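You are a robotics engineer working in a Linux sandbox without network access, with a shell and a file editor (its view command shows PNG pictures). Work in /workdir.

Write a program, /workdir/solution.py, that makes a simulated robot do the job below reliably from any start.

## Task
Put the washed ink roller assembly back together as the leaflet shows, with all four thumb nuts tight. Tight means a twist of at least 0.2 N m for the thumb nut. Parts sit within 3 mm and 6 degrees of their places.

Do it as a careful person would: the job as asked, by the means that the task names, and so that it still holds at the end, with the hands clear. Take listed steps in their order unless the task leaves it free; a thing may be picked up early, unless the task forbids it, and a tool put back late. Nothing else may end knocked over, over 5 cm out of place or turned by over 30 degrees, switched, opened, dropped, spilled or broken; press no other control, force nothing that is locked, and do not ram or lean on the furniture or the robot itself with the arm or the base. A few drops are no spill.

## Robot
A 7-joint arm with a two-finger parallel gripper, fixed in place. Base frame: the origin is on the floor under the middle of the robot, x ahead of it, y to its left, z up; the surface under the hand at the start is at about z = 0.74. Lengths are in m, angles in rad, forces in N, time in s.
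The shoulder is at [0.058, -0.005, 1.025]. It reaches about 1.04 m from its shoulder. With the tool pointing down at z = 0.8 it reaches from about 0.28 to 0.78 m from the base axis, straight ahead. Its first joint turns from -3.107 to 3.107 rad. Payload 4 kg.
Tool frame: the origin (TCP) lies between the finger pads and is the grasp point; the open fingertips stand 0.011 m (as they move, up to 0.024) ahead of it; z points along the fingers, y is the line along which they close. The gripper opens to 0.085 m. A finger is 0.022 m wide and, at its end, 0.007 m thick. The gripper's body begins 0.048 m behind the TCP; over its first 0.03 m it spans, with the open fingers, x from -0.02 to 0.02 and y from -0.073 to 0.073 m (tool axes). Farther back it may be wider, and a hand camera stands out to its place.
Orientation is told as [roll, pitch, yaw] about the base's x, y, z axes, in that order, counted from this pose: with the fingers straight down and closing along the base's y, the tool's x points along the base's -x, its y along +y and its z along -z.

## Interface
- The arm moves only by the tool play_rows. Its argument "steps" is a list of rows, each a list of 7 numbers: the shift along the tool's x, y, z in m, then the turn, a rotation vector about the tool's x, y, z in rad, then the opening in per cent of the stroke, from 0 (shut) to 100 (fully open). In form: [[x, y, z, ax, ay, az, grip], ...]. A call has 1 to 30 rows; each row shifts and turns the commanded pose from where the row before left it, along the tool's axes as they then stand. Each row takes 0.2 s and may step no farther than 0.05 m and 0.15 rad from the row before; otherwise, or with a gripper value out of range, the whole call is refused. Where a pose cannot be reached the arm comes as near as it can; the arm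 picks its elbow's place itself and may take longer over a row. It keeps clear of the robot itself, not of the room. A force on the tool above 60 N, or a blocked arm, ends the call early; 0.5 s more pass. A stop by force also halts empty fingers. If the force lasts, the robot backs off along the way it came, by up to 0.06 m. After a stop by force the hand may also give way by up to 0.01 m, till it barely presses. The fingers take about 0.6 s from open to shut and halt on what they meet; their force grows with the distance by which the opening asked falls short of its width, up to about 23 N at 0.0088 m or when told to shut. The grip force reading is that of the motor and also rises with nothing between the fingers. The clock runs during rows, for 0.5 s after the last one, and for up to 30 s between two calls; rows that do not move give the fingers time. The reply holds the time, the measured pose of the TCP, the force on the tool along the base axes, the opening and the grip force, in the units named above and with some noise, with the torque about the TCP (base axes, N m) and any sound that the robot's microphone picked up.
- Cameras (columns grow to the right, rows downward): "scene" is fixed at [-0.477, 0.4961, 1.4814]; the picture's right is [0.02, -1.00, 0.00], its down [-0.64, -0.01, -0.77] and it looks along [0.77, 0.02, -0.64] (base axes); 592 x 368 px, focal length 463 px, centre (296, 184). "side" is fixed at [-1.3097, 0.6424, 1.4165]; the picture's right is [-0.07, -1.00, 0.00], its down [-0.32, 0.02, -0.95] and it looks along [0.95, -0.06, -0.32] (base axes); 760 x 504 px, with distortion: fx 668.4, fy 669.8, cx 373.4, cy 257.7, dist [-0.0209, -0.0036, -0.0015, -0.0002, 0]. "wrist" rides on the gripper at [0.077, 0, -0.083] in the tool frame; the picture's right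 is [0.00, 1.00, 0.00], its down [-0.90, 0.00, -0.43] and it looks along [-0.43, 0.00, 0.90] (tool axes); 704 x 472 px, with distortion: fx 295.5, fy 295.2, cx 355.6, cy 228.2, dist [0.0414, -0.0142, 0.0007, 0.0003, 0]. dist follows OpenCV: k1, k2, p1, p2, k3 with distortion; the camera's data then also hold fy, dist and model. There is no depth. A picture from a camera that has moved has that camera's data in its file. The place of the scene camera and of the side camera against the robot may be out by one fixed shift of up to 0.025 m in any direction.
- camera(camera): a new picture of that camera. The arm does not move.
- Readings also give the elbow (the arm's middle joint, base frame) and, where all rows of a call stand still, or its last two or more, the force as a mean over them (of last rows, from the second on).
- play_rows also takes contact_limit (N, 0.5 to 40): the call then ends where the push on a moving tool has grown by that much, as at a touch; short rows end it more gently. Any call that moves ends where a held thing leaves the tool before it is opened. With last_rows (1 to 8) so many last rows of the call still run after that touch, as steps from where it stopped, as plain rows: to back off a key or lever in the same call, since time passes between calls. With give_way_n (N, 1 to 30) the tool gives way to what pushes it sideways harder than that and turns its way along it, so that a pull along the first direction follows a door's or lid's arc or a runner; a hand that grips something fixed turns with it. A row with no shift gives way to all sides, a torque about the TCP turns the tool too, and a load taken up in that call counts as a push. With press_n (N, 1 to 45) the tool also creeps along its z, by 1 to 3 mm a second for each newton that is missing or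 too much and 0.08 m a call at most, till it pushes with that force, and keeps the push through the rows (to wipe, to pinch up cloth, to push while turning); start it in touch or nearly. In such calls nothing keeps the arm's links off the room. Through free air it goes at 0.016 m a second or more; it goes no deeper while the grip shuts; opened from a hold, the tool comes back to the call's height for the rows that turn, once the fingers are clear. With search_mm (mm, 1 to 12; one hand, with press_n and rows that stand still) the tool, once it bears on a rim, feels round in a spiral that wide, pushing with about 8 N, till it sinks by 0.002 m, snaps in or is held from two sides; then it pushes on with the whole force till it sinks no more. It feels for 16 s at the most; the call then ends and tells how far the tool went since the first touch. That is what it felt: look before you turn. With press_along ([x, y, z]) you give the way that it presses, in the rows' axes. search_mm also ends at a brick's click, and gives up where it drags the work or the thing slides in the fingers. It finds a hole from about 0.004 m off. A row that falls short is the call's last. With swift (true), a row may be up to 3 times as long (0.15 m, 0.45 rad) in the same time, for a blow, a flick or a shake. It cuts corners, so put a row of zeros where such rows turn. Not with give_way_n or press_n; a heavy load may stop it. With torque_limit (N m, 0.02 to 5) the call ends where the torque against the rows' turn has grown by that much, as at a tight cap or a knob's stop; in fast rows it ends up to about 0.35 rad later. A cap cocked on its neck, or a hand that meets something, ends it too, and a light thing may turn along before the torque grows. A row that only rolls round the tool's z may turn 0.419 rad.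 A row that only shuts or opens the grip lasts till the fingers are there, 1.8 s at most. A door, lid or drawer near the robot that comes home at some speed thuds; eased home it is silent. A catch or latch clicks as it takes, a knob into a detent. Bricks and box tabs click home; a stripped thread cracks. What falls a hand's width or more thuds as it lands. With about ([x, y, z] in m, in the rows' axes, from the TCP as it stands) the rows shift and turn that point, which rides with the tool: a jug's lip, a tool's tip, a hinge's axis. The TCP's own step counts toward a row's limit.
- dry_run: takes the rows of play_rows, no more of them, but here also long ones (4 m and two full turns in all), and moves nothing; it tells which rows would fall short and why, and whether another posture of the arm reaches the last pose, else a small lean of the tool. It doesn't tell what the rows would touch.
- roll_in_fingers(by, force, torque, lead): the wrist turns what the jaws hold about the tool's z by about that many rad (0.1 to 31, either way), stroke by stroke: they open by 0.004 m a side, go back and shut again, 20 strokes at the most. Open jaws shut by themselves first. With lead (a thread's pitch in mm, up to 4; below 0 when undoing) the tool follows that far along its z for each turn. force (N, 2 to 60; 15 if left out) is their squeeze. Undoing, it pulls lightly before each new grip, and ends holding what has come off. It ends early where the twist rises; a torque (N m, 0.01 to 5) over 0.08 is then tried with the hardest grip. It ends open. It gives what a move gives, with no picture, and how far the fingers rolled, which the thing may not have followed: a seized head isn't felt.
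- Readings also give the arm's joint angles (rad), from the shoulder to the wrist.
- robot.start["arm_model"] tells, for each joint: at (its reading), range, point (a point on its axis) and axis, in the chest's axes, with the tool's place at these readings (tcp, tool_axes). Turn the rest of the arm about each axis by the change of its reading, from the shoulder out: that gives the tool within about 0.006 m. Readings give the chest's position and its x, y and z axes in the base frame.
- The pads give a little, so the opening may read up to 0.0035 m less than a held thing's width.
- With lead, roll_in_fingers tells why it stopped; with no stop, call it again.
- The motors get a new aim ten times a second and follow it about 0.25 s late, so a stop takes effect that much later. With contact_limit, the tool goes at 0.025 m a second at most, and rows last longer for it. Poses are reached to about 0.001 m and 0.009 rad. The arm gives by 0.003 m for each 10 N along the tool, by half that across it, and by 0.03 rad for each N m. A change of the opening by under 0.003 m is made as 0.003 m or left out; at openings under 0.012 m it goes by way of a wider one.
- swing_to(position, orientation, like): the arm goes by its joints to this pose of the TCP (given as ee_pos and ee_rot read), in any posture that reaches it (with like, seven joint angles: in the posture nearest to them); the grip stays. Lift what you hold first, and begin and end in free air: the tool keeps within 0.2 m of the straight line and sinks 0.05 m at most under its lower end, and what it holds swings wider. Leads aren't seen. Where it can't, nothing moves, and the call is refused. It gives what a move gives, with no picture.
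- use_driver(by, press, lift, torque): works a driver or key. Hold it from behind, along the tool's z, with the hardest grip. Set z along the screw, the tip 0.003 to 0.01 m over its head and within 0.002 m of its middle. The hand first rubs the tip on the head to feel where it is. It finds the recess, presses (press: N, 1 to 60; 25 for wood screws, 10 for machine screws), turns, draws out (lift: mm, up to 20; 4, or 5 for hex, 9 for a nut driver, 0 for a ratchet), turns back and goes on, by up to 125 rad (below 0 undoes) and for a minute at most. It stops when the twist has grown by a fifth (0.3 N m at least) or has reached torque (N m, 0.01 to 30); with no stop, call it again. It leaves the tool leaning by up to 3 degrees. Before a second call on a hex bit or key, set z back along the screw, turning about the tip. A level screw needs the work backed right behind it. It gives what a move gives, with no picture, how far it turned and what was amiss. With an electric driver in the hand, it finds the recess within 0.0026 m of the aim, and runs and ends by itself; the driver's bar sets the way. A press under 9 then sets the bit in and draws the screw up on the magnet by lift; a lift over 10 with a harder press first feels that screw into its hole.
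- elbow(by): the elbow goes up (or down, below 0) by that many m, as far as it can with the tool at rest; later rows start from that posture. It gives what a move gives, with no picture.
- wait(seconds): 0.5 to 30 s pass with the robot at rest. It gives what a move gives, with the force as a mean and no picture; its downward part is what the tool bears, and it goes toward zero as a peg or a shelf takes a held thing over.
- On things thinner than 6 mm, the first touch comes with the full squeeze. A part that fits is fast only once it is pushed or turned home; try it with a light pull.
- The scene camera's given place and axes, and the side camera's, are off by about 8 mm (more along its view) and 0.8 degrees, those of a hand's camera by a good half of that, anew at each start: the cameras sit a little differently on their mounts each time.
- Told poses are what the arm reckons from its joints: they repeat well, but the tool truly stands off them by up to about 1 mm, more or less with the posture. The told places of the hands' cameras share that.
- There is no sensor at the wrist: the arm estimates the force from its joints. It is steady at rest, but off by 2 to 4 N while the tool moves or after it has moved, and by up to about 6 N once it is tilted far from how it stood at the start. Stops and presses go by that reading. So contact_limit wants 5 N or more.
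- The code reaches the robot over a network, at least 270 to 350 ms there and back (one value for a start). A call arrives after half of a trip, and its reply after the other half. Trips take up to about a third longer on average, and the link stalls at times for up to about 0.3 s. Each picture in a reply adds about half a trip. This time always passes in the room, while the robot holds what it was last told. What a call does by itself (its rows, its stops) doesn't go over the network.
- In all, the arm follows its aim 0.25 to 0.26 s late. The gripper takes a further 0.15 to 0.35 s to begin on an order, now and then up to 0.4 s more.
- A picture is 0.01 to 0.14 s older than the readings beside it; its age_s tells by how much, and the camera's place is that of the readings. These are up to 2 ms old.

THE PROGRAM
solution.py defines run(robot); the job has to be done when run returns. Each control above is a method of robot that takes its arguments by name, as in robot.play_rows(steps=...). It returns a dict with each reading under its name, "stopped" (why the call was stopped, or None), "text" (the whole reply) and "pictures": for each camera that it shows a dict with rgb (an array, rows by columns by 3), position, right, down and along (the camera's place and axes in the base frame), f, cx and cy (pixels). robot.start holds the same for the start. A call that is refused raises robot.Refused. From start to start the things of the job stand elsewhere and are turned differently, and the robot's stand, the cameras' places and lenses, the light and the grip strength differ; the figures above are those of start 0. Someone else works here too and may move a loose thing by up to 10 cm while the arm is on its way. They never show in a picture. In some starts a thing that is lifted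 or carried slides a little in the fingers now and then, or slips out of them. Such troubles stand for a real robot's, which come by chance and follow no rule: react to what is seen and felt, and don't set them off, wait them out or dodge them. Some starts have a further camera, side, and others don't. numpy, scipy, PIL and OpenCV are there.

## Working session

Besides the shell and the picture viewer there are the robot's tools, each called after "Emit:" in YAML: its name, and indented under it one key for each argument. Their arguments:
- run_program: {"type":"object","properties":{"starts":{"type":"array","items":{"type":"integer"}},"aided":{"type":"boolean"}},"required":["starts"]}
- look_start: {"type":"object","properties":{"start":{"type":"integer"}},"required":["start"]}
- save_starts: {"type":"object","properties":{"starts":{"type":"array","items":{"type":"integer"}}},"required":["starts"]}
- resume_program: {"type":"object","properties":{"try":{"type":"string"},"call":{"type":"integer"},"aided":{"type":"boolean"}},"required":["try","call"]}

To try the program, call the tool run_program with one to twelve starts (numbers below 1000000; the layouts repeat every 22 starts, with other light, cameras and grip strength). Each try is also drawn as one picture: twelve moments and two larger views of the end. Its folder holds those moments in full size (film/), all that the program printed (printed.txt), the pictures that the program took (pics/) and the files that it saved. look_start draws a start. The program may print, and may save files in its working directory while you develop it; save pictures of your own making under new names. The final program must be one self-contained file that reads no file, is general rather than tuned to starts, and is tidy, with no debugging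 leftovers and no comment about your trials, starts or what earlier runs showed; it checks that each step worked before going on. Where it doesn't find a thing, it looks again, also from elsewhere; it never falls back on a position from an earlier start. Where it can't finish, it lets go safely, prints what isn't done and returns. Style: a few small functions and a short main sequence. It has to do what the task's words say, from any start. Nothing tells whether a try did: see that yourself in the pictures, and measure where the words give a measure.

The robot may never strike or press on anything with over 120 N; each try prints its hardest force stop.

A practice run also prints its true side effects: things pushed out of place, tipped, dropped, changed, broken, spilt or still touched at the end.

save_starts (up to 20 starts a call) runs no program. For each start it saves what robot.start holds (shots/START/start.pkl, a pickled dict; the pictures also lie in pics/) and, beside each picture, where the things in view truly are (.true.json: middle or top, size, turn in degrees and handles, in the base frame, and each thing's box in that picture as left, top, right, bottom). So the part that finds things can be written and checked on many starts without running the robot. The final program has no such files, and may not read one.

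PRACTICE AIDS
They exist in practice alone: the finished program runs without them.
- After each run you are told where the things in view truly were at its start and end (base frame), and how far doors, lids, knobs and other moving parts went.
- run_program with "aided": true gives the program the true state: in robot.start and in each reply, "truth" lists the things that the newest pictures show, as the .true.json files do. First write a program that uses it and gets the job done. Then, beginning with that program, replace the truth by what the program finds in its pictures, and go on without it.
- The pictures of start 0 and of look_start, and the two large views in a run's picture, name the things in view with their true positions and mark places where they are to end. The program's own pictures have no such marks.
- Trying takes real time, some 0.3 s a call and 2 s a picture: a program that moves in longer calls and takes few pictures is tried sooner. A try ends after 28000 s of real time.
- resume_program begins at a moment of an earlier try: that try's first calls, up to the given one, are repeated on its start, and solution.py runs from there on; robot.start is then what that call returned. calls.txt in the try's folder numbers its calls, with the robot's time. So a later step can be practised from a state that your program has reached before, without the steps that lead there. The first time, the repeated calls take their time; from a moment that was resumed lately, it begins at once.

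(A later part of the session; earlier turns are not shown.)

View /workdir/runs/028_start232/film.png

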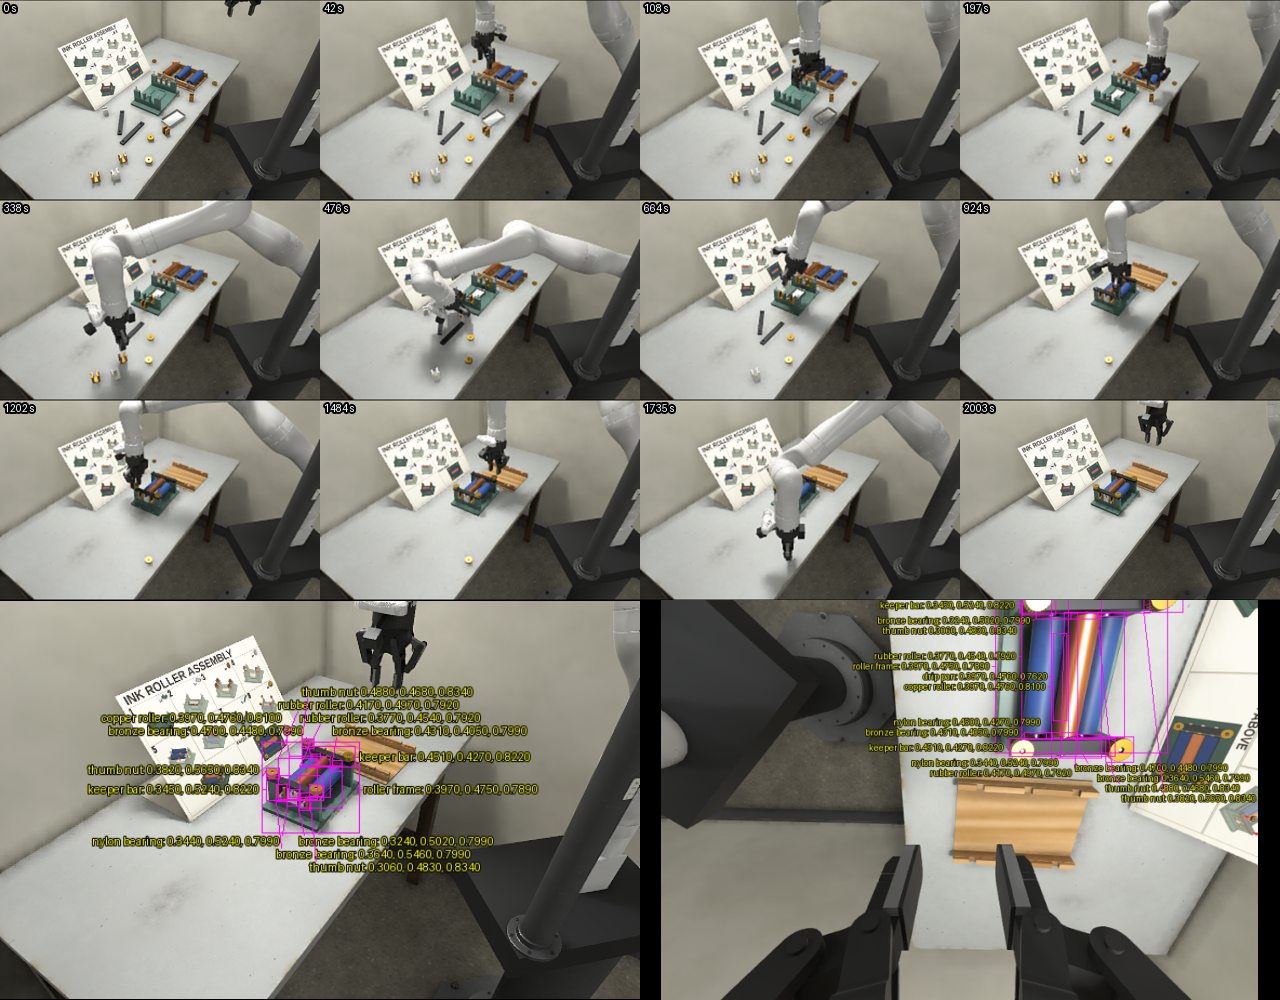

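```bash
cd /workdir; cat > t45.py <<'E'
import sys,re,glob,ast,numpy as np
for d in sorted(glob.glob('runs/%s_*'%sys.argv[1])):
    L=open(d+'/trace.txt').read().split('== tighten')[1:]
    out=[]
    for seg in L:
        tw=re.findall(r'# twists (\[.*?\]) ptp ([\d.]+)',seg)
        idle=[float(m) for m in re.findall(r'Mz (-?[\d.]+) op 3[5-7]\.',seg.split('# checked')[0])]
        if tw: out.append('%.2f/%d'%(np.sort(ast.literal_eval(tw[-1][0]))[-4:].mean()-np.median(idle),len(tw)))
    print(d[5:],out)
E
python t45.py 028
```

```text
028_start203 ['0.39/1', '0.34/1', '0.39/1', '0.43/1']
028_start205 ['0.50/1', '0.48/1', '0.53/1', '0.48/1']
028_start207 ['0.43/1', '0.50/1', '0.47/1', '0.54/1']
028_start215 ['0.41/1', '0.41/1', '0.34/1', '0.43/1']
028_start217 ['0.54/1', '0.58/1', '0.54/1', '0.55/1']
028_start220 ['0.37/1', '0.44/1', '0.52/1', '0.45/1']
028_start223 ['0.51/1', '0.44/1', '0.48/1', '0.53/1']
028_start230 ['0.40/1', '0.39/1', '0.26/1', '0.34/1']
028_start232 ['0.28/1', '0.42/1', '0.31/1', '0.29/1']
028_start234 ['0.39/1', '0.37/1', '0.48/1', '0.43/1']
028_start236 ['0.36/1', '0.34/1', '0.30/2', '0.33/1']
028_start238 ['0.47/1', '0.36/1', '0.29/1', '0.31/1']
```

Emit:
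run_program:
  starts: [300,301,302,303,304,305,306,307,308,309,310,311]

```text
start 300: the program ran to its end; ended at 1671 s after 658 calls; force stops 0; side effects: none; picture: runs/029_start300/film.png
truly, at the start (base frame, m): roller frame middle [0.589, 0.232, 0.789], turned -46.0 degrees; drip pan middle [0.504, 0.082, 0.748], turned 71.0 degrees; bronze bearing middle [0.437, 0.322, 0.758], turned 40.0 degrees; bronze bearing middle [0.42, 0.169, 0.758], turned 157.0 degrees; nylon bearing middle [0.394, 0.304, 0.758], turned 48.0 degrees; nylon bearing middle [0.295, 0.303, 0.758], turned 157.0 degrees; bronze bearing middle [0.501, 0.377, 0.758], turned 114.0 degrees; bronze bearing middle [0.443, 0.426, 0.758], turned 144.0 degrees; rubber roller middle [0.716, 0.031, 0.769], turned -41.0 degrees; copper roller middle [0.766, 0.088, 0.769], turned -41.0 degrees; rubber roller middle [0.667, -0.025, 0.769], turned -41.0 degrees; keeper bar middle [0.223, 0.611, 0.745], turned 5.0 degrees; keeper bar middle [0.512, 0.591, 0.745], turned 142.0 degrees; thumb nut middle [0.306, 0.426, 0.747], turned -150.0 degrees; thumb nut middle [0.358, 0.475, 0.747], turned 169.0 degrees; thumb nut middle [0.83, -0.104, 0.747], turned 160.0 degrees
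truly, at the end (base frame, m): roller frame middle [0.589, 0.232, 0.789], turned -46.0 degrees; drip pan middle [0.589, 0.231, 0.762], turned -46.0 degrees; bronze bearing middle [0.56, 0.304, 0.799], turned -46.0 degrees; bronze bearing middle [0.618, 0.16, 0.799], turned 134.0 degrees; nylon bearing middle [0.539, 0.284, 0.799], turned 134.0 degrees; nylon bearing middle [0.639, 0.18, 0.799], turned 134.0 degrees; bronze bearing middle [0.518, 0.264, 0.799], turned 134.0 degrees; bronze bearing middle [0.66, 0.2, 0.799], turned 134.0 degrees; rubber roller middle [0.568, 0.213, 0.792], turned -46.0 degrees; copper roller middle [0.589, 0.233, 0.81], turned -46.0 degrees; rubber roller middle [0.61, 0.253, 0.792], turned -46.0 degrees; keeper bar middle [0.639, 0.18, 0.822], turned -46.0 degrees; keeper bar middle [0.539, 0.284, 0.822], turned 134.0 degrees; thumb nut middle [0.579, 0.322, 0.834], turned 141.0 degrees; thumb nut middle [0.679, 0.219, 0.834], turned 96.0 degrees; thumb nut middle [0.598, 0.141, 0.834], turned 140.0 degrees
the keeper bar slipped out of the fingers; trying again
the thumb nut could not be gripped; trying again
things 19 clock 1671 cpu 77 rss 438

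start 301: the program ran to its end; ended at 1658 s after 658 calls; force stops 0; side effects: none; picture: runs/029_start301/film.png
truly, at the start (base frame, m): roller frame middle [0.545, 0.404, 0.789], turned -48.0 degrees; drip pan middle [0.429, 0.266, 0.748], turned 2.0 degrees; bronze bearing middle [0.197, 0.606, 0.758], turned -59.0 degrees; bronze bearing middle [0.418, 0.505, 0.758], turned -27.0 degrees; nylon bearing middle [0.347, 0.316, 0.758], turned -135.0 degrees; nylon bearing middle [0.292, 0.63, 0.758], turned 47.0 degrees; bronze bearing middle [0.149, 0.586, 0.758], turned -152.0 degrees; bronze bearing middle [0.263, 0.509, 0.758], turned 105.0 degrees; rubber roller middle [0.63, 0.188, 0.769], turned -48.0 degrees; copper roller middle [0.686, 0.238, 0.769], turned -48.0 degrees; rubber roller middle [0.575, 0.138, 0.769], turned -48.0 degrees; keeper bar middle [0.321, 0.727, 0.745], turned -47.0 degrees; keeper bar middle [0.398, 0.678, 0.745], turned -8.0 degrees; thumb nut middle [0.128, 0.653, 0.747], turned 5.0 degrees; thumb nut middle [0.22, 0.546, 0.747], turned -76.0 degrees; thumb nut middle [0.768, 0.026, 0.747], turned -30.0 degrees
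truly, at the end (base frame, m): roller frame middle [0.545, 0.404, 0.789], turned -48.0 degrees; drip pan middle [0.545, 0.403, 0.762], turned -48.0 degrees; bronze bearing middle [0.572, 0.331, 0.799], turned -48.0 degrees; bronze bearing middle [0.476, 0.438, 0.799], turned -48.0 degrees; nylon bearing middle [0.497, 0.458, 0.799], turned 132.0 degrees; nylon bearing middle [0.593, 0.351, 0.799], turned -48.0 degrees; bronze bearing middle [0.615, 0.37, 0.799], turned -48.0 degrees; bronze bearing middle [0.519, 0.478, 0.799], turned 132.0 degrees; rubber roller middle [0.524, 0.386, 0.792], turned -48.0 degrees; copper roller middle [0.545, 0.404, 0.81], turned -48.0 degrees; rubber roller middle [0.567, 0.424, 0.792], turned -49.0 degrees; keeper bar middle [0.593, 0.351, 0.822], turned -48.0 degrees; keeper bar middle [0.497, 0.458, 0.822], turned -48.0 degrees; thumb nut middle [0.635, 0.388, 0.834], turned -91.0 degrees; thumb nut middle [0.539, 0.495, 0.834], turned -143.0 degrees; thumb nut middle [0.551, 0.313, 0.834], turned -36.0 degrees
the bronze bearing slipped out of the fingers; trying again
things 19 clock 1658 cpu 84 rss 446

start 302: the program ran to its end; ended at 1557 s after 619 calls; force stops 0; side effects: none; picture: runs/029_start302/film.png
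truly, at the start (base frame, m): roller frame middle [0.419, 0.42, 0.789], turned -45.0 degrees; drip pan middle [0.311, 0.274, 0.748], turned 104.0 degrees; bronze bearing middle [0.151, 0.452, 0.758], turned -22.0 degrees; bronze bearing middle [0.27, 0.527, 0.758], turned -158.0 degrees; nylon bearing middle [0.032, 0.761, 0.758], turned 33.0 degrees; nylon bearing middle [0.038, 0.626, 0.758], turned 90.0 degrees; bronze bearing middle [0.058, 0.556, 0.758], turned -96.0 degrees; bronze bearing middle [0.193, 0.64, 0.758], turned 166.0 degrees; rubber roller middle [0.52, 0.186, 0.769], turned -57.0 degrees; copper roller middle [0.583, 0.227, 0.769], turned -57.0 degrees; rubber roller middle [0.457, 0.146, 0.769], turned -57.0 degrees; keeper bar middle [0.235, 0.561, 0.745], turned -47.0 degrees; keeper bar middle [0.179, 0.396, 0.745], turned 123.0 degrees; thumb nut middle [0.251, 0.76, 0.747], turned 77.0 degrees; thumb nut middle [0.314, 0.718, 0.747], turned -105.0 degrees; thumb nut middle [0.44, 0.043, 0.747], turned 90.0 degrees
truly, at the end (base frame, m): roller frame middle [0.419, 0.42, 0.789], turned -45.0 degrees; drip pan middle [0.419, 0.419, 0.762], turned 135.0 degrees; bronze bearing middle [0.39, 0.492, 0.799], turned -45.0 degrees; bronze bearing middle [0.348, 0.451, 0.799], turned 135.0 degrees; nylon bearing middle [0.47, 0.369, 0.799], turned -46.0 degrees; nylon bearing middle [0.369, 0.472, 0.799], turned -45.0 degrees; bronze bearing middle [0.491, 0.389, 0.799], turned 135.0 degrees; bronze bearing middle [0.449, 0.349, 0.799], turned 135.0 degrees; rubber roller middle [0.398, 0.401, 0.792], turned 135.0 degrees; copper roller middle [0.419, 0.421, 0.81], turned 134.0 degrees; rubber roller middle [0.44, 0.441, 0.792], turned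 135.0 degrees; keeper bar middle [0.369, 0.472, 0.822], turned -45.0 degrees; keeper bar middle [0.47, 0.369, 0.822], turned 134.0 degrees; thumb nut middle [0.43, 0.33, 0.834], turned 8.0 degrees; thumb nut middle [0.329, 0.432, 0.834], turned 72.0 degrees; thumb nut middle [0.408, 0.511, 0.834], turned 70.0 degrees
things 19 clock 1557 cpu 65 rss 420

start 303: the program ran to its end; ended at 1777 s after 686 calls; force stops 0; side effects: none; picture: runs/029_start303/film.png
truly, at the start (base frame, m): roller frame middle [0.414, 0.389, 0.789], turned -31.0 degrees; drip pan middle [0.364, 0.203, 0.748], turned 125.0 degrees; bronze bearing middle [0.307, 0.306, 0.758], turned 27.0 degrees; bronze bearing middle [0.212, 0.512, 0.758], turned 116.0 degrees; nylon bearing middle [0.188, 0.6, 0.758], turned -40.0 degrees; nylon bearing middle [0.28, 0.596, 0.758], turned -40.0 degrees; bronze bearing middle [0.267, 0.455, 0.758], turned -109.0 degrees; bronze bearing middle [0.104, 0.448, 0.758], turned -134.0 degrees; rubber roller middle [0.594, 0.17, 0.769], turned -57.0 degrees; copper roller middle [0.657, 0.21, 0.769], turned -57.0 degrees; rubber roller middle [0.531, 0.13, 0.769], turned -57.0 degrees; keeper bar middle [0.317, 0.552, 0.745], turned 153.0 degrees; keeper bar middle [0.284, 0.726, 0.745], turned -146.0 degrees; thumb nut middle [0.109, 0.527, 0.747], turned -99.0 degrees; thumb nut middle [0.122, 0.784, 0.747], turned -138.0 degrees; thumb nut middle [0.661, -0.028, 0.747], turned -147.0 degrees
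truly, at the end (base frame, m): roller frame middle [0.414, 0.389, 0.789], turned -31.0 degrees; drip pan middle [0.413, 0.389, 0.762], turned 149.0 degrees; bronze bearing middle [0.337, 0.401, 0.799], turned -31.0 degrees; bronze bearing middle [0.367, 0.451, 0.799], turned 149.0 degrees; nylon bearing middle [0.476, 0.353, 0.799], turned -30.0 degrees; nylon bearing middle [0.352, 0.426, 0.799], turned -31.0 degrees; bronze bearing middle [0.461, 0.328, 0.799], turned -31.0 degrees; bronze bearing middle [0.491, 0.377, 0.799], turned 149.0 degrees; rubber roller middle [0.4, 0.364, 0.792], turned -31.0 degrees; copper roller middle [0.414, 0.39, 0.81], turned -31.0 degrees; rubber roller middle [0.43, 0.414, 0.792], turned -31.0 degrees; keeper bar middle [0.352, 0.427, 0.822], turned 149.0 degrees; keeper bar middle [0.477, 0.353, 0.822], turned 149.0 degrees; thumb nut middle [0.324, 0.378, 0.834], turned -152.0 degrees; thumb nut middle [0.505, 0.401, 0.834], turned 145.0 degrees; thumb nut middle [0.447, 0.304, 0.834], turned -140.0 degrees
the bronze bearing slipped out of the fingers; trying again
the copper roller slipped out of the fingers; trying again
things 19 clock 1777 cpu 153 rss 438

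start 304: the program ran to its end; ended at 1604 s after 607 calls; force stops 0; side effects: none; picture: runs/029_start304/film.png
truly, at the start (base frame, m): roller frame middle [0.468, 0.355, 0.789], turned -45.0 degrees; drip pan middle [0.405, 0.19, 0.748], turned -82.0 degrees; bronze bearing middle [0.209, 0.399, 0.758], turned 1.0 degrees; bronze bearing middle [0.305, 0.458, 0.758], turned 127.0 degrees; nylon bearing middle [0.275, 0.622, 0.758], turned -135.0 degrees; nylon bearing middle [0.547, 0.44, 0.758], turned 148.0 degrees; bronze bearing middle [0.257, 0.512, 0.758], turned 86.0 degrees; bronze bearing middle [0.412, 0.512, 0.758], turned 69.0 degrees; rubber roller middle [0.62, 0.154, 0.769], turned -52.0 degrees; copper roller middle [0.679, 0.2, 0.769], turned -52.0 degrees; rubber roller middle [0.561, 0.108, 0.769], turned -52.0 degrees; keeper bar middle [0.401, 0.726, 0.745], turned 103.0 degrees; keeper bar middle [0.07, 0.643, 0.745], turned 144.0 degrees; thumb nut middle [0.185, 0.528, 0.747], turned 92.0 degrees; thumb nut middle [0.098, 0.584, 0.747], turned -127.0 degrees; thumb nut middle [0.52, 0.038, 0.747], turned -7.0 degrees
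truly, at the end (base frame, m): roller frame middle [0.468, 0.355, 0.789], turned -45.0 degrees; drip pan middle [0.468, 0.356, 0.762], turned 136.0 degrees; bronze bearing middle [0.396, 0.386, 0.799], turned -45.0 degrees; bronze bearing middle [0.499, 0.283, 0.799], turned 135.0 degrees; nylon bearing middle [0.417, 0.406, 0.799], turned 135.0 degrees; nylon bearing middle [0.519, 0.304, 0.799], turned 135.0 degrees; bronze bearing middle [0.438, 0.427, 0.799], turned 135.0 degrees; bronze bearing middle [0.54, 0.324, 0.799], turned 135.0 degrees; rubber roller middle [0.489, 0.375, 0.792], turned -45.0 degrees; copper roller middle [0.468, 0.355, 0.81], turned -45.0 degrees; rubber roller middle [0.447, 0.335, 0.792], turned -45.0 degrees; keeper bar middle [0.52, 0.304, 0.822], turned 135.0 degrees; keeper bar middle [0.418, 0.407, 0.822], turned 135.0 degrees; thumb nut middle [0.457, 0.446, 0.834], turned 42.0 degrees; thumb nut middle [0.377, 0.366, 0.834], turned 150.0 degrees; thumb nut middle [0.479, 0.264, 0.834], turned -2.0 degrees
things 19 clock 1604 cpu 63 rss 419

start 305: the program ran to its end; ended at 1719 s after 659 calls; force stops 0; side effects: none; picture: runs/029_start305/film.png
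truly, at the start (base frame, m): roller frame middle [0.391, 0.459, 0.789], turned 64.0 degrees; drip pan middle [0.147, 0.445, 0.748], turned 116.0 degrees; bronze bearing middle [0.187, 0.6, 0.758], turned -119.0 degrees; bronze bearing middle [0.128, 0.746, 0.758], turned 108.0 degrees; nylon bearing middle [0.193, 0.533, 0.758], turned 10.0 degrees; nylon bearing middle [0.019, 0.644, 0.758], turned -92.0 degrees; bronze bearing middle [0.123, 0.659, 0.758], turned -65.0 degrees; bronze bearing middle [0.234, 0.617, 0.758], turned 106.0 degrees; rubber roller middle [0.499, 0.265, 0.769], turned -40.0 degrees; copper roller middle [0.548, 0.322, 0.769], turned -40.0 degrees; rubber roller middle [0.451, 0.207, 0.769], turned -40.0 degrees; keeper bar middle [-0.067, 0.735, 0.745], turned -3.0 degrees; keeper bar middle [0.269, 0.695, 0.745], turned 18.0 degrees; thumb nut middle [0.32, 0.786, 0.747], turned -135.0 degrees; thumb nut middle [0.314, 0.591, 0.747], turned 169.0 degrees; thumb nut middle [0.755, 0.16, 0.747], turned 155.0 degrees
truly, at the end (base frame, m): roller frame middle [0.391, 0.459, 0.789], turned 64.0 degrees; drip pan middle [0.391, 0.458, 0.762], turned 63.0 degrees; bronze bearing middle [0.333, 0.407, 0.799], turned 64.0 degrees; bronze bearing middle [0.397, 0.537, 0.799], turned 64.0 degrees; nylon bearing middle [0.359, 0.394, 0.799], turned -116.0 degrees; nylon bearing middle [0.423, 0.523, 0.799], turned 63.0 degrees; bronze bearing middle [0.449, 0.511, 0.799], turned -116.0 degrees; bronze bearing middle [0.385, 0.381, 0.799], turned 64.0 degrees; rubber roller middle [0.417, 0.445, 0.792], turned 64.0 degrees; copper roller middle [0.391, 0.459, 0.81], turned 63.0 degrees; rubber roller middle [0.365, 0.472, 0.792], turned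 64.0 degrees; keeper bar middle [0.424, 0.524, 0.822], turned -116.0 degrees; keeper bar middle [0.36, 0.394, 0.822], turned -117.0 degrees; thumb nut middle [0.373, 0.548, 0.834], turned -173.0 degrees; thumb nut middle [0.409, 0.369, 0.834], turned 77.0 degrees; thumb nut middle [0.473, 0.499, 0.834], turned 163.0 degrees
the drip pan slipped out of the fingers; trying again
the thumb nut slipped out of the fingers; trying again
things 19 clock 1719 cpu 80 rss 419

start 306: the program ran to its end; ended at 1580 s after 622 calls; force stops 0; side effects: none; picture: runs/029_start306/film.png
truly, at the start (base frame, m): roller frame middle [0.434, 0.571, 0.789], turned 133.0 degrees; drip pan middle [0.366, 0.387, 0.748], turned 66.0 degrees; bronze bearing middle [0.291, 0.53, 0.758], turned -45.0 degrees; bronze bearing middle [0.068, 0.721, 0.758], turned -155.0 degrees; nylon bearing middle [0.596, 0.518, 0.758], turned 48.0 degrees; nylon bearing middle [0.284, 0.446, 0.758], turned -25.0 degrees; bronze bearing middle [0.221, 0.533, 0.758], turned -45.0 degrees; bronze bearing middle [0.305, 0.636, 0.758], turned 36.0 degrees; rubber roller middle [0.566, 0.348, 0.769], turned -45.0 degrees; copper roller middle [0.619, 0.401, 0.769], turned -45.0 degrees; rubber roller middle [0.513, 0.295, 0.769], turned -45.0 degrees; keeper bar middle [0.307, 0.776, 0.745], turned 172.0 degrees; keeper bar middle [0.116, 0.674, 0.745], turned -66.0 degrees; thumb nut middle [0.176, 0.621, 0.747], turned -90.0 degrees; thumb nut middle [0.266, 0.666, 0.747], turned -166.0 degrees; thumb nut middle [0.455, 0.241, 0.747], turned 79.0 degrees
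truly, at the end (base frame, m): roller frame middle [0.434, 0.571, 0.789], turned 133.0 degrees; drip pan middle [0.434, 0.569, 0.762], turned 133.0 degrees; bronze bearing middle [0.461, 0.498, 0.799], turned -47.0 degrees; bronze bearing middle [0.364, 0.604, 0.799], turned 133.0 degrees; nylon bearing middle [0.483, 0.518, 0.799], turned 133.0 degrees; nylon bearing middle [0.385, 0.624, 0.799], turned -47.0 degrees; bronze bearing middle [0.407, 0.644, 0.799], turned -48.0 degrees; bronze bearing middle [0.504, 0.537, 0.799], turned -48.0 degrees; rubber roller middle [0.455, 0.591, 0.792], turned 132.0 degrees; copper roller middle [0.434, 0.571, 0.81], turned 133.0 degrees; rubber roller middle [0.411, 0.552, 0.792], turned 133.0 degrees; keeper bar middle [0.483, 0.519, 0.822], turned 133.0 degrees; keeper bar middle [0.385, 0.624, 0.822], turned -47.0 degrees; thumb nut middle [0.441, 0.48, 0.834], turned -162.0 degrees; thumb nut middle [0.524, 0.555, 0.834], turned 120.0 degrees; thumb nut middle [0.427, 0.661, 0.834], turned 97.0 degrees
things 19 clock 1580 cpu 68 rss 441

start 307: the program ran to its end; ended at 1581 s after 610 calls; force stops 0; side effects: none; picture: runs/029_start307/film.png
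truly, at the start (base frame, m): roller frame middle [0.463, 0.394, 0.789], turned -38.0 degrees; drip pan middle [0.295, 0.338, 0.748], turned -52.0 degrees; bronze bearing middle [0.375, 0.246, 0.758], turned 11.0 degrees; bronze bearing middle [0.098, 0.634, 0.758], turned 5.0 degrees; nylon bearing middle [0.3, 0.555, 0.758], turned 116.0 degrees; nylon bearing middle [0.395, 0.578, 0.758], turned 158.0 degrees; bronze bearing middle [0.571, 0.474, 0.758], turned -50.0 degrees; bronze bearing middle [0.469, 0.599, 0.758], turned -118.0 degrees; rubber roller middle [0.639, 0.2, 0.769], turned -53.0 degrees; copper roller middle [0.699, 0.245, 0.769], turned -53.0 degrees; rubber roller middle [0.579, 0.155, 0.769], turned -53.0 degrees; keeper bar middle [0.367, 0.698, 0.745], turned 115.0 degrees; keeper bar middle [0.197, 0.487, 0.745], turned -124.0 degrees; thumb nut middle [0.257, 0.779, 0.747], turned -32.0 degrees; thumb nut middle [0.136, 0.584, 0.747], turned -155.0 degrees; thumb nut middle [0.723, 0.082, 0.747], turned 54.0 degrees
truly, at the end (base frame, m): roller frame middle [0.463, 0.394, 0.789], turned -38.0 degrees; drip pan middle [0.462, 0.393, 0.762], turned 142.0 degrees; bronze bearing middle [0.424, 0.462, 0.799], turned -38.0 degrees; bronze bearing middle [0.537, 0.372, 0.799], turned -38.0 degrees; nylon bearing middle [0.519, 0.349, 0.799], turned 142.0 degrees; nylon bearing middle [0.406, 0.439, 0.799], turned 142.0 degrees; bronze bearing middle [0.388, 0.416, 0.799], turned -38.0 degrees; bronze bearing middle [0.501, 0.327, 0.799], turned -38.0 degrees; rubber roller middle [0.444, 0.372, 0.792], turned -38.0 degrees; copper roller middle [0.462, 0.394, 0.81], turned -39.0 degrees; rubber roller middle [0.481, 0.417, 0.792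], turned -38.0 degrees; keeper bar middle [0.52, 0.35, 0.822], turned 141.0 degrees; keeper bar middle [0.406, 0.439, 0.822], turned 142.0 degrees; thumb nut middle [0.554, 0.393, 0.834], turned -104.0 degrees; thumb nut middle [0.371, 0.394, 0.834], turned 145.0 degrees; thumb nut middle [0.441, 0.482, 0.834], turned 53.0 degrees
things 19 clock 1580 cpu 66 rss 443

start 308: the program ran to its end; ended at 1780 s after 723 calls; force stops 0; side effects: none; picture: runs/029_start308/film.png
truly, at the start (base frame, m): roller frame middle [0.38, 0.454, 0.789], turned -33.0 degrees; drip pan middle [0.258, 0.356, 0.748], turned -57.0 degrees; bronze bearing middle [0.351, 0.262, 0.758], turned 16.0 degrees; bronze bearing middle [0.073, 0.602, 0.758], turned 10.0 degrees; nylon bearing middle [0.262, 0.623, 0.758], turned 57.0 degrees; nylon bearing middle [0.309, 0.596, 0.758], turned -155.0 degrees; bronze bearing middle [0.056, 0.76, 0.758], turned -19.0 degrees; bronze bearing middle [0.11, 0.491, 0.758], turned 49.0 degrees; rubber roller middle [0.547, 0.302, 0.769], turned -48.0 degrees; copper roller middle [0.603, 0.353, 0.769], turned -48.0 degrees; rubber roller middle [0.491, 0.252, 0.769], turned -48.0 degrees; keeper bar middle [0.218, 0.829, 0.745], turned -175.0 degrees; keeper bar middle [0.184, 0.601, 0.745], turned 66.0 degrees; thumb nut middle [0.058, 0.544, 0.747], turned -116.0 degrees; thumb nut middle [-0.011, 0.629, 0.747], turned -30.0 degrees; thumb nut middle [0.708, 0.252, 0.747], turned 72.0 degrees
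truly, at the end (base frame, m): roller frame middle [0.379, 0.453, 0.789], turned -33.0 degrees; drip pan middle [0.38, 0.453, 0.762], turned 148.0 degrees; bronze bearing middle [0.303, 0.469, 0.799], turned -33.0 degrees; bronze bearing middle [0.424, 0.39, 0.799], turned -33.0 degrees; nylon bearing middle [0.44, 0.414, 0.799], turned -33.0 degrees; nylon bearing middle [0.319, 0.493, 0.799], turned 147.0 degrees; bronze bearing middle [0.456, 0.439, 0.799], turned -33.0 degrees; bronze bearing middle [0.334, 0.517, 0.799], turned -33.0 degrees; rubber roller middle [0.364, 0.43, 0.792], turned -33.0 degrees; copper roller middle [0.378, 0.454, 0.81], turned -33.0 degrees; rubber roller middle [0.396, 0.478, 0.792], turned -33.0 degrees; keeper bar middle [0.44, 0.415, 0.822], turned 147.0 degrees; keeper bar middle [0.319, 0.494, 0.822], turned -33.0 degrees; thumb nut middle [0.289, 0.446, 0.834], turned -172.0 degrees; thumb nut middle [0.409, 0.367, 0.834], turned -113.0 degrees; thumb nut middle [0.35, 0.54, 0.834], turned 84.0 degrees
things 19 clock 1780 cpu 74 rss 447

start 309: the program ran to its end; ended at 1584 s after 638 calls; force stops 0; side effects: none; picture: runs/029_start309/film.png
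truly, at the start (base frame, m): roller frame middle [0.325, 0.434, 0.789], turned -43.0 degrees; drip pan middle [0.296, 0.236, 0.748], turned -149.0 degrees; bronze bearing middle [0.174, 0.313, 0.758], turned -54.0 degrees; bronze bearing middle [0.243, 0.549, 0.758], turned -5.0 degrees; nylon bearing middle [0.18, 0.418, 0.758], turned -95.0 degrees; nylon bearing middle [0.126, 0.572, 0.758], turned 174.0 degrees; bronze bearing middle [0.143, 0.388, 0.758], turned -90.0 degrees; bronze bearing middle [0.186, 0.575, 0.758], turned 40.0 degrees; rubber roller middle [0.48, 0.193, 0.769], turned -55.0 degrees; copper roller middle [0.541, 0.236, 0.769], turned -55.0 degrees; rubber roller middle [0.419, 0.15, 0.769], turned -55.0 degrees; keeper bar middle [0.055, 0.713, 0.745], turned -155.0 degrees; keeper bar middle [0.033, 0.574, 0.745], turned -136.0 degrees; thumb nut middle [-0.083, 0.661, 0.747], turned 82.0 degrees; thumb nut middle [-0.054, 0.553, 0.747], turned -37.0 degrees; thumb nut middle [0.535, 0.034, 0.747], turned 128.0 degrees
truly, at the end (base frame, m): roller frame middle [0.325, 0.434, 0.789], turned -43.0 degrees; drip pan middle [0.325, 0.432, 0.762], turned -43.0 degrees; bronze bearing middle [0.292, 0.504, 0.799], turned -43.0 degrees; bronze bearing middle [0.398, 0.406, 0.799], turned -43.0 degrees; nylon bearing middle [0.378, 0.385, 0.799], turned -43.0 degrees; nylon bearing middle [0.272, 0.483, 0.799], turned 137.0 degrees; bronze bearing middle [0.358, 0.363, 0.799], turned -43.0 degrees; bronze bearing middle [0.253, 0.462, 0.799], turned -43.0 degrees; rubber roller middle [0.345, 0.455, 0.792], turned 137.0 degrees; copper roller middle [0.325, 0.435, 0.81], turned 137.0 degrees; rubber roller middle [0.305, 0.413, 0.792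], turned 137.0 degrees; keeper bar middle [0.273, 0.483, 0.822], turned 137.0 degrees; keeper bar middle [0.378, 0.385, 0.822], turned 137.0 degrees; thumb nut middle [0.234, 0.442, 0.834], turned 13.0 degrees; thumb nut middle [0.416, 0.426, 0.834], turned -143.0 degrees; thumb nut middle [0.339, 0.344, 0.834], turned 143.0 degrees
the thumb nut could not be gripped; trying again
things 19 clock 1584 cpu 70 rss 438

start 310: the program ran to its end; ended at 1628 s after 627 calls; force stops 0; side effects: none; picture: runs/029_start310/film.png
truly, at the start (base frame, m): roller frame middle [0.42, 0.506, 0.789], turned -137.0 degrees; drip pan middle [0.334, 0.336, 0.748], turned -105.0 degrees; bronze bearing middle [0.253, 0.52, 0.758], turned 134.0 degrees; bronze bearing middle [0.115, 0.599, 0.758], turned 90.0 degrees; nylon bearing middle [0.281, 0.449, 0.758], turned 101.0 degrees; nylon bearing middle [0.287, 0.708, 0.758], turned 118.0 degrees; bronze bearing middle [0.095, 0.545, 0.758], turned -32.0 degrees; bronze bearing middle [0.237, 0.386, 0.758], turned -115.0 degrees; rubber roller middle [0.548, 0.251, 0.769], turned -31.0 degrees; copper roller middle [0.586, 0.316, 0.769], turned -31.0 degrees; rubber roller middle [0.509, 0.187, 0.769], turned -31.0 degrees; keeper bar middle [0.263, 0.793, 0.745], turned 147.0 degrees; keeper bar middle [0.002, 0.757, 0.745], turned 112.0 degrees; thumb nut middle [0.173, 0.616, 0.747], turned -95.0 degrees; thumb nut middle [0.099, 0.659, 0.747], turned 166.0 degrees; thumb nut middle [0.544, 0.45, 0.747], turned 123.0 degrees
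truly, at the end (base frame, m): roller frame middle [0.42, 0.506, 0.789], turned -137.0 degrees; drip pan middle [0.42, 0.506, 0.762], turned -138.0 degrees; bronze bearing middle [0.388, 0.436, 0.799], turned -137.0 degrees; bronze bearing middle [0.493, 0.535, 0.799], turned -137.0 degrees; nylon bearing middle [0.368, 0.457, 0.799], turned -137.0 degrees; nylon bearing middle [0.473, 0.556, 0.799], turned -137.0 degrees; bronze bearing middle [0.453, 0.577, 0.799], turned 43.0 degrees; bronze bearing middle [0.348, 0.479, 0.799], turned -137.0 degrees; rubber roller middle [0.441, 0.486, 0.792], turned 43.0 degrees; copper roller middle [0.421, 0.506, 0.81], turned 43.0 degrees; rubber roller middle [0.401, 0.529, 0.792], turned 43.0 degrees; keeper bar middle [0.367, 0.457, 0.822], turned -137.0 degrees; keeper bar middle [0.473, 0.556, 0.822], turned -137.0 degrees; thumb nut middle [0.33, 0.498, 0.834], turned -139.0 degrees; thumb nut middle [0.511, 0.515, 0.834], turned 93.0 degrees; thumb nut middle [0.406, 0.416, 0.834], turned 77.0 degrees
the rubber roller cannot go into its seat as it is held; trying again
the rubber roller slipped out of the fingers; trying again
things 19 clock 1628 cpu 68 rss 428

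start 311: the program ran to its end; ended at 1741 s after 668 calls; force stops 0; side effects: none; picture: runs/029_start311/film.png
truly, at the start (base frame, m): roller frame middle [0.582, 0.198, 0.789], turned 150.0 degrees; drip pan middle [0.512, 0.03, 0.748], turned -29.0 degrees; bronze bearing middle [0.22, 0.478, 0.758], turned -162.0 degrees; bronze bearing middle [0.308, 0.287, 0.758], turned -171.0 degrees; nylon bearing middle [0.418, 0.079, 0.758], turned 8.0 degrees; nylon bearing middle [0.444, 0.317, 0.758], turned -3.0 degrees; bronze bearing middle [0.383, 0.431, 0.758], turned 112.0 degrees; bronze bearing middle [0.346, 0.512, 0.758], turned -145.0 degrees; rubber roller middle [0.763, -0.02, 0.769], turned -39.0 degrees; copper roller middle [0.811, 0.038, 0.769], turned -39.0 degrees; rubber roller middle [0.716, -0.079, 0.769], turned -39.0 degrees; keeper bar middle [0.219, 0.341, 0.745], turned -86.0 degrees; keeper bar middle [0.47, 0.558, 0.745], turned -176.0 degrees; thumb nut middle [0.347, 0.393, 0.747], turned -9.0 degrees; thumb nut middle [0.399, 0.187, 0.747], turned 8.0 degrees; thumb nut middle [0.634, -0.109, 0.747], turned 164.0 degrees
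truly, at the end (base frame, m): roller frame middle [0.582, 0.198, 0.789], turned 150.0 degrees; drip pan middle [0.582, 0.198, 0.762], turned -30.0 degrees; bronze bearing middle [0.66, 0.187, 0.799], turned 150.0 degrees; bronze bearing middle [0.506, 0.21, 0.799], turned 150.0 degrees; nylon bearing middle [0.645, 0.163, 0.799], turned -30.0 degrees; nylon bearing middle [0.52, 0.235, 0.799], turned -30.0 degrees; bronze bearing middle [0.535, 0.26, 0.799], turned 150.0 degrees; bronze bearing middle [0.631, 0.137, 0.799], turned 150.0 degrees; rubber roller middle [0.568, 0.174, 0.792], turned -30.0 degrees; copper roller middle [0.583, 0.199, 0.81], turned -30.0 degrees; rubber roller middle [0.596, 0.225, 0.792], turned -30.0 degrees; keeper bar middle [0.645, 0.163, 0.822], turned -31.0 degrees; keeper bar middle [0.521, 0.235, 0.822], turned 150.0 degrees; thumb nut middle [0.548, 0.283, 0.834], turned -70.0 degrees; thumb nut middle [0.492, 0.186, 0.834], turned -42.0 degrees; thumb nut middle [0.617, 0.114, 0.834], turned 144.0 degrees
the bronze bearing slipped out of the fingers; trying again
the frame was not found again; trying again
things 19 clock 1741 cpu 84 rss 450
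```

```bash
cd /workdir; python t45.py 029; awk '/^[0-9]/{n=$1} /Trouble in|# closer|== set_down|== dragged|== find_near/{print n": "$0}' runs/029_start311/trace.txt | cut -c1-200 | head -20; echo; awk '/^[0-9]/{n=$1} /Trouble in|# closer|== set_down|== dragged|== find_near|== fit_part|== tighten/{print n": "$0}' runs/029_start308/trace.txt | cut -c1-120 | tail -16
```

```text
029_start300 ['0.33/1', '0.31/1', '0.30/1', '0.31/1']
029_start301 ['0.66/1', '0.59/1', '0.55/1', '0.50/1']
029_start302 ['0.55/1', '0.60/1', '0.59/1', '0.52/1']
029_start303 ['0.48/1', '0.61/1', '0.47/1', '0.56/1']
029_start304 ['0.30/1', '0.39/1', '0.35/1', '0.36/1']
029_start305 ['0.43/1', '0.42/1', '0.46/1', '0.49/1']
029_start306 ['0.45/1', '0.39/1', '0.43/1', '0.40/1']
029_start307 ['0.57/1', '0.54/1', '0.62/1', '0.59/1']
029_start308 ['0.28/1', '0.31/1', '0.32/5', '0.32/1']
029_start309 ['0.51/1', '0.53/1', '0.55/1', '0.55/1']
029_start310 ['0.48/1', '0.52/1', '0.41/1', '0.48/1']
029_start311 ['0.42/1', '0.37/1', '0.42/1', '0.35/1']
71:    # !! Trouble in insert the bronze bearing slipped out of the fingers
71:    # == find_near bronze bearing 
88:    # closer bronze bearing (0.3464 0.5139 0.7391 y34.6) tilt 0  cpu 6
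166:    # !! Trouble in insert the frame was not found again
166:    # == set_down
172:    # == find_near rubber roller 

112:    # == fit_part rubber roller 
124:    # == fit_part rubber roller 
136:    # == fit_part copper roller 
148:    # == fit_part keeper bar 
161:    # == fit_part keeper bar 
166:    # == set_down 
172:    # == find_near keeper bar 
189:    # closer keeper bar (0.1620 0.6524 0.7400 y30.2) tilt 0  cpu 6
201:    # == fit_part thumb nut 
214:    # == tighten thumb nut(0.2883 0.4460 0.8329 y57.0)
310:    # == fit_part thumb nut 
323:    # == tighten thumb nut(0.3492 0.5393 0.8329 y57.2)
418:    # == fit_part thumb nut 
431:    # == tighten thumb nut(0.4096 0.3674 0.8329 y57.0)
614:    # == fit_part thumb nut 
627:    # == tighten thumb nut(0.4697 0.4608 0.8329 y56.9)
```

```bash
cd /workdir; awk '/^[0-9]/{n=$1} n>=150 && n<=200' runs/029_start311/trace.txt | grep -v "camera {" | cut -c1-200
```

```text
   # frame (0.5820 0.1991 0.7394 y-29.9) d(0.1 0.2 -0.0)mm (-0.0 0.0 -0.0)deg match 0.56 
   # sits True [0.46 0.27 0.23 0.1 ]
   # checked rubber roller 
   # == fit_part rubber roller 
   # == pick rubber roller(0.7161 -0.0776 0.7684 y-39.2) lean 0
151 play_rows 14  t406 [ 0.7169 -0.0771  0.8503] F [0.2, 1.2, 1.0] Mz -0.06 op 45.9 q3,7 0.24 -0.47 elb 1.24  
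   # see rubber roller (0.7162 -0.0774 0.7684 y-38.9) d(-0.0 0.2 -0.0)mm (-0.0 -0.0 0.3)deg match 0.54
153 play_rows 7 {'contact_limit': 7} t411 [ 0.7159 -0.0772  0.7834] F [0.1, 1.5, 0.1] Mz 0.04 op 45.9 q3,7 0.23 -0.45 elb 1.22  
   # feel short -1.1 d(-0.4 0.1 1.1)mm (-0.2 0.1 -0.2)deg
154 play_rows 1  t413 [ 0.7155 -0.077   0.784 ] F [-0.6, 1.1, 0.5] Mz -0.1 op 35.7 q3,7 0.22 -0.45 elb 1.22  ['mean force: [-0.28, 1.37, 0.4]']
155 play_rows 4  t415 [ 0.7157 -0.0782  0.8139] F [-0.1, 0.0, -3.6] Mz -0.03 op 35.7 q3,7 0.23 -0.45 elb 1.23  
   # == insert 
156 play_rows 14  t419 [0.5965 0.2253 0.886 ] F [0.2, 0.0, -1.1] Mz -0.06 op 35.7 q3,7 0.20 -0.82 elb 1.32  
   # held rubber roller shift (-0.0 0.0 0.1) turn -0.0 match 0.42 
   # frame (0.5822 0.1996 0.7394 y-30.0) d(-0.1 0.5 -0.0)mm (0.0 -0.0 -0.1)deg match 0.51 
158 play_rows 23 {'contact_limit': 7} t426 [0.5949 0.2254 0.8078] F [-2.0, 0.5, -0.8] Mz 0.04 op 35.7 q3,7 0.18 -0.80 elb 1.29 stopped in row 23: the force on the tool changed by as much as was asked;
   # feel short 4.7 d(-1.1 0.3 -4.7)mm (-0.0 -0.4 -0.0)deg
   # frame (0.5822 0.1996 0.7394 y-30.0) d(0.0 -0.0 0.0)mm (-0.0 -0.0 0.0)deg match 0.31 
160 play_rows 6  t429 [0.5956 0.2249 0.8849] F [-1.5, -0.1, -1.8] Mz -0.09 op 35.7 q3,7 0.19 -0.81 elb 1.32  
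161 play_rows 22  t435 [0.5615 0.2662 0.963 ] F [-0.4, 0.4, -2.4] Mz -0.08 op 35.7 q3,7 -0.39 1.20 elb 1.35  
163 play_rows 13  t439 [0.647  0.2251 0.9611] F [-0.1, 0.1, -1.3] Mz -0.03 op 35.7 q3,7 -0.04 -0.01 elb 1.30  
165 play_rows 13  t443 [0.612  0.1369 0.9632] F [0.2, -0.3, -0.9] Mz -0.15 op 35.7 q3,7 0.28 -1.25 elb 1.35  
   # !! Trouble in insert the frame was not found again
   # == set_down
167 play_rows 12  t448 [ 0.7153 -0.0775  0.814 ] F [-1.8, 1.5, -2.6] Mz -0.04 op 35.7 q3,7 0.16 -0.49 elb 1.23  
   # held rubber roller shift (-0.0 -0.1 1.7) turn -0.0 match 0.45 
169 play_rows 6 {'contact_limit': 7} t451 [ 0.7153 -0.0766  0.7861] F [-1.0, 0.4, 1.4] Mz 0.05 op 35.7 q3,7 0.16 -0.48 elb 1.22  
   # feel short 2.3 d(-0.5 0.3 -2.3)mm (-0.2 0.0 -0.2)deg
170 play_rows 1  t453 [ 0.7155 -0.0765  0.7862] F [-0.8, 0.0, 0.1] Mz -0.04 op 45.9 q3,7 0.16 -0.48 elb 1.22  ['mean force: [-1.09, 0.22, -0.18]']
171 play_rows 5  t455 [ 0.7158 -0.0768  0.8498] F [-0.6, -0.2, 0.3] Mz -0.08 op 45.9 q3,7 0.17 -0.49 elb 1.24  
172 play_rows 2  t456 [ 0.7157 -0.0766  0.8729] F [-1.3, 0.3, 0.1] Mz -0.14 op 45.9 q3,7 0.17 -0.49 elb 1.25  
   # == find_near rubber roller 
173 play_rows 23  t462 [ 0.6953 -0.0399  0.9072] F [-0.3, 0.2, 0.4] Mz -0.04 op 85.2 q3,7 -0.39 1.99 elb 1.28  
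175 play_rows 12  t466 [ 0.7507 -0.051   0.9079] F [-1.0, 0.1, 0.6] Mz 0.03 op 85.2 q3,7 -0.12 0.68 elb 1.20  
177 play_rows 13  t470 [ 0.744  -0.1099  0.9087] F [-0.5, 2.6, 0.1] Mz 0.01 op 85.2 q3,7 0.06 -0.69 elb 1.21  
179 play_rows 12  t474 [ 0.6864 -0.1088  0.909 ] F [-0.3, 0.8, 0.6] Mz -0.03 op 85.2 q3,7 0.31 -2.01 elb 1.28  
   # finds rack 1 [(0.49, [0.764, -0.018, 0.755], 0), (0.19, [0.789, 0.014, 0.755], 0)] cpu 3
   # find rack [('(0.7636 -0.0183 0.7394 y-38.9)', 'tilt 0', 0.49)] cpu 2.6
   # finds rubber roller 1 [(0.49, [0.715, -0.076, 0.768], 0), (0.49, [0.715, -0.076, 0.768], 0)] cpu 1
   # find rubber roller [('(0.7154 -0.0764 0.7684 y-38.8)', 'tilt 0', 0.49)] cpu 0.8
   # finds copper roller 1 [(0.56, [0.81, 0.039, 0.768], 0), (0.56, [0.81, 0.039, 0.768], 0)] cpu 1
   # find copper roller [('(0.8101 0.0393 0.7684 y-38.9)', 'tilt 0', 0.56)] cpu 0.6
   # finds rubber roller 1 [(0.0, [0.717, -0.077, 0.757], 0), (0.0, [0.695, -0.103, 0.757], 0)] cpu 1
   # == pick rubber roller(0.7154 -0.0764 0.7684 y-38.8) lean 0
181 play_rows 16  t484 [ 0.715  -0.0768  0.8485] F [-0.3, 0.2, -0.6] Mz 0.01 op 45.9 q3,7 -0.01 -0.56 elb 1.25  
   # see rubber roller (0.7154 -0.0767 0.7684 y-38.8) d(0.2 -0.2 -0.0)mm (-0.0 -0.0 0.0)deg match 0.54
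183 play_rows 7 {'contact_limit': 7} t488 [ 0.7159 -0.0767  0.7843] F [-0.4, 0.7, 0.6] Mz 0.01 op 45.9 q3,7 -0.00 -0.56 elb 1.22  
   # feel short -0.2 d(0.4 -0.3 0.2)mm (-0.1 0.1 -0.0)deg
184 play_rows 1  t490 [ 0.7158 -0.0767  0.7843] F [-0.6, 0.8, 0.9] Mz 0.02 op 35.7 q3,7 -0.00 -0.56 elb 1.22  ['mean force: [-0.55, 0.77, 0.76]']
185 play_rows 4  t492 [ 0.7157 -0.0766  0.8148] F [-0.4, 1.0, -2.9] Mz -0.04 op 35.7 q3,7 -0.03 -0.57 elb 1.23  
   # == insert 
186 play_rows 14  t495 [0.5975 0.2236 0.8862] F [-0.4, 1.2, -3.6] Mz 0.02 op 35.7 q3,7 -0.05 -0.94 elb 1.32  
   # held rubber roller shift (0.0 0.0 -0.0) turn -0.0 match 0.47 
   # frame (0.5820 0.1998 0.7394 y-30.0) d(-0.2 0.1 -0.0)mm (0.0 -0.0 0.1)deg match 0.47 
188 play_rows 23 {'contact_limit': 7} t503 [0.596  0.2255 0.8073] F [0.0, -0.5, -1.5] Mz 0.0 op 35.7 q3,7 -0.06 -0.96 elb 1.30 stopped in row 23: the force on the tool changed by as much as was asked;
   # feel short 4.0 d(-1.1 -0.3 -4.0)mm (0.1 0.2 -0.1)deg
   # frame (0.5822 0.1991 0.7394 y-30.0) d(0.5 -0.5 -0.0)mm (-0.0 0.0 -0.0)deg match 0.37 
190 play_rows 1  t505 [0.5969 0.2258 0.8071] F [-0.7, -0.3, 0.5] Mz 0.12 op 45.9 q3,7 -0.07 -0.96 elb 1.29  ['mean force: [-0.52, -0.24, -0.1]']
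191 play_rows 4  t507 [0.5957 0.2258 0.8574] F [-0.4, -0.1, -1.8] Mz -0.07 op 45.9 q3,7 -0.07 -0.95 elb 1.31  
   # frame (0.5820 0.1994 0.7394 y-30.0) d(-0.3 0.2 -0.0)mm (0.0 0.0 -0.0)deg match 0.50 
   # sits False [0.28 0.2  0.2  0.14]
193 play_rows 2  t509 [0.5964 0.2257 0.8734] F [-1.7, 0.0, 0.4] Mz 0.02 op 45.9 q3,7 -0.07 -0.95 elb 1.32  
194 play_rows 20  t514 [0.5618 0.2649 0.9616] F [-1.7, -0.1, 0.1] Mz -0.08 op 45.9 q3,7 -0.63 1.10 elb 1.33  
196 play_rows 13  t518 [0.6463 0.2254 0.9616] F [-2.3, 1.5, 1.7] Mz -0.03 op 45.9 q3,7 -0.26 -0.10 elb 1.30  
198 play_rows 13  t522 [0.6117 0.1358 0.9627] F [-0.1, 0.8, 0.2] Mz -0.08 op 45.9 q3,7 0.04 -1.35 elb 1.35  
   # sits True [0.46 0.25 0.16 0.11]
   # checked rubber roller 
   # == fit_part copper roller 
   # == pick copper roller(0.8101 0.0393 0.7684 y-38.9) lean 10
200 play_rows 9  t528 [0.7996 0.0468 0.8495] F [-1.3, 0.7, 0.2] Mz 0.07 op 39.9 q3,7 0.03 -0.80 elb 1.18  
```

```bash
cd /workdir; grep "# twists" runs/029_start308/trace.txt | cut -c1-200; awk '/^[0-9]/{n=$1} n>=431 && n<=614' runs/029_start308/trace.txt | grep -E "op 3[5-7]" | awk '{for(i=1;i<=NF;i++) if($i=="Mz") printf "%s ", $(i+1)}'; echo; grep "# twists" runs/028_start230/trace.txt runs/028_start232/trace.txt | cut -c1-220
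```

```text
   # twists [0.1, 0.01, 0.2, 0.23, 0.23, 0.15, 0.03, 0.08, -0.09, 0.35, 0.24, 0.16, 0.14, -0.03, -0.08, 0.03, 0.17, 0.14, 0.03] ptp 2.1
   # twists [0.12, 0.25, -0.05, -0.14, 0.02, 0.11, 0.06, 0.17, 0.07, 0.04, -0.11, 0.24, 0.23, 0.27, 0.14, -0.04, -0.09, -0.01, 0.37] ptp 2.1
   # twists [0.17, 0.07, 0.02, -0.11, -0.18, 0.09, 0.14, 0.14, -0.03, -0.06, -0.13, -0.19, 0.2, 0.22, 0.1, 0.14, -0.13, -0.38, 0.03] ptp 1.8
   # twists [0.08, 0.07, 0.0, -0.09, -0.11, 0.12, 0.13, 0.05, 0.16, -0.03, 0.04, -0.04, 0.31, 0.08, 0.07, 0.03, -0.07, -0.06, -0.15] ptp 2.1
   # twists [0.04, -0.07, 0.1, 0.02, -0.01, -0.02, 0.1, 0.1, -0.05, -0.17, -0.14, -0.09, 0.04, 0.24, 0.11, 0.03, -0.06, -0.17, -0.13] ptp 1.8
   # twists [0.21, 0.13, 0.01, 0.01, -0.15, -0.23, 0.26, 0.17, 0.07, 0.04, 0.04, -0.24, 0.08, 0.17, 0.17, 0.04, -0.03, -0.13, -0.27] ptp 2.1
   # twists [0.25, 0.27, 0.12, -0.04, -0.03, -0.05, 0.3, 0.23, 0.24, 0.04, -0.07, -0.12, 0.08, 0.25, 0.25, 0.16, 0.08, 0.06, -0.22] ptp 1.8
   # twists [0.21, 0.16, 0.02, -0.02, -0.08, -0.19, 0.31, 0.13, 0.13, -0.04, -0.14, -0.19, -0.07, 0.02, 0.16, -0.06, -0.05, -0.07, -0.28] ptp 1.8
0.07 0.03 -0.11 0.05 -0.07 -0.09 -0.13 0.04 -0.03 -0.12 -0.01 -0.04 0.04 0.11 -0.08 -0.07 -0.05 0.02 -0.1 -0.02 -0.03 -0.12 0.0 0.11 -0.04 -0.09 -0.05 -0.17 0.0 -0.01 -0.11 -0.05 -0.09 -0.03 -0.02 -0.01 -0.12 -0.07 -0.17 -0.07 -0.13 -0.13 -0.03 -0.04 -0.15 -0.14 -0.09 -0.17 
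runs/028_start230/trace.txt:   # twists [-0.01, -0.02, 0.16, 0.45, 0.1, 0.15, 0.14, 0.04, -0.15, 0.33, 0.16, 0.35, 0.12, 0.1, -0.01, -0.03, 0.26, 0.28, 0.23] ptp 1.5
runs/028_start230/trace.txt:   # twists [-0.06, 0.12, 0.17, 0.4, 0.13, 0.2, 0.11, 0.03, -0.12, 0.3, 0.2, 0.11, -0.03, 0.02, -0.02, 0.34, 0.32, 0.41, 0.29] ptp 1.8
runs/028_start230/trace.txt:   # twists [0.11, 0.18, 0.12, 0.2, 0.1, -0.11, 0.27, 0.03, 0.17, 0.14, 0.08, -0.02, 0.0, 0.12, 0.29, 0.24, 0.16, 0.08, 0.05] ptp 1.5
runs/028_start230/trace.txt:   # twists [0.17, -0.02, -0.21, -0.26, -0.12, 0.26, 0.14, 0.16, 0.06, -0.02, -0.01, 0.29, 0.22, 0.29, 0.04, -0.14, -0.08, -0.11, 0.19] ptp 1.8
runs/028_start232/trace.txt:   # twists [0.39, 0.06, 0.03, 0.38, 0.37, 0.26, 0.33, 0.21, 0.14, 0.05, 0.43, 0.37, 0.37, 0.19, 0.16, 0.02, 0.25, 0.45, 0.38] ptp 1.6
runs/028_start232/trace.txt:   # twists [0.49, 0.56, 0.3, 0.1, 0.08, -0.08, 0.62, 0.39, 0.38, 0.36, 0.23, 0.12, 0.17, 0.47, 0.36, 0.27, 0.22, 0.07, -0.04] ptp 1.6
runs/028_start232/trace.txt:   # twists [0.21, 0.2, 0.44, 0.46, 0.29, 0.34, 0.11, 0.14, 0.14, 0.35, 0.37, 0.28, 0.18, 0.14, 0.1, 0.35, 0.38, 0.26, 0.24] ptp 1.6
runs/028_start232/trace.txt:   # twists [0.46, 0.38, 0.34, 0.25, 0.22, 0.1, 0.2, 0.37, 0.33, 0.31, 0.31, 0.05, 0.05, 0.39, 0.24, 0.43, 0.17, 0.16, 0.11] ptp 1.6
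```

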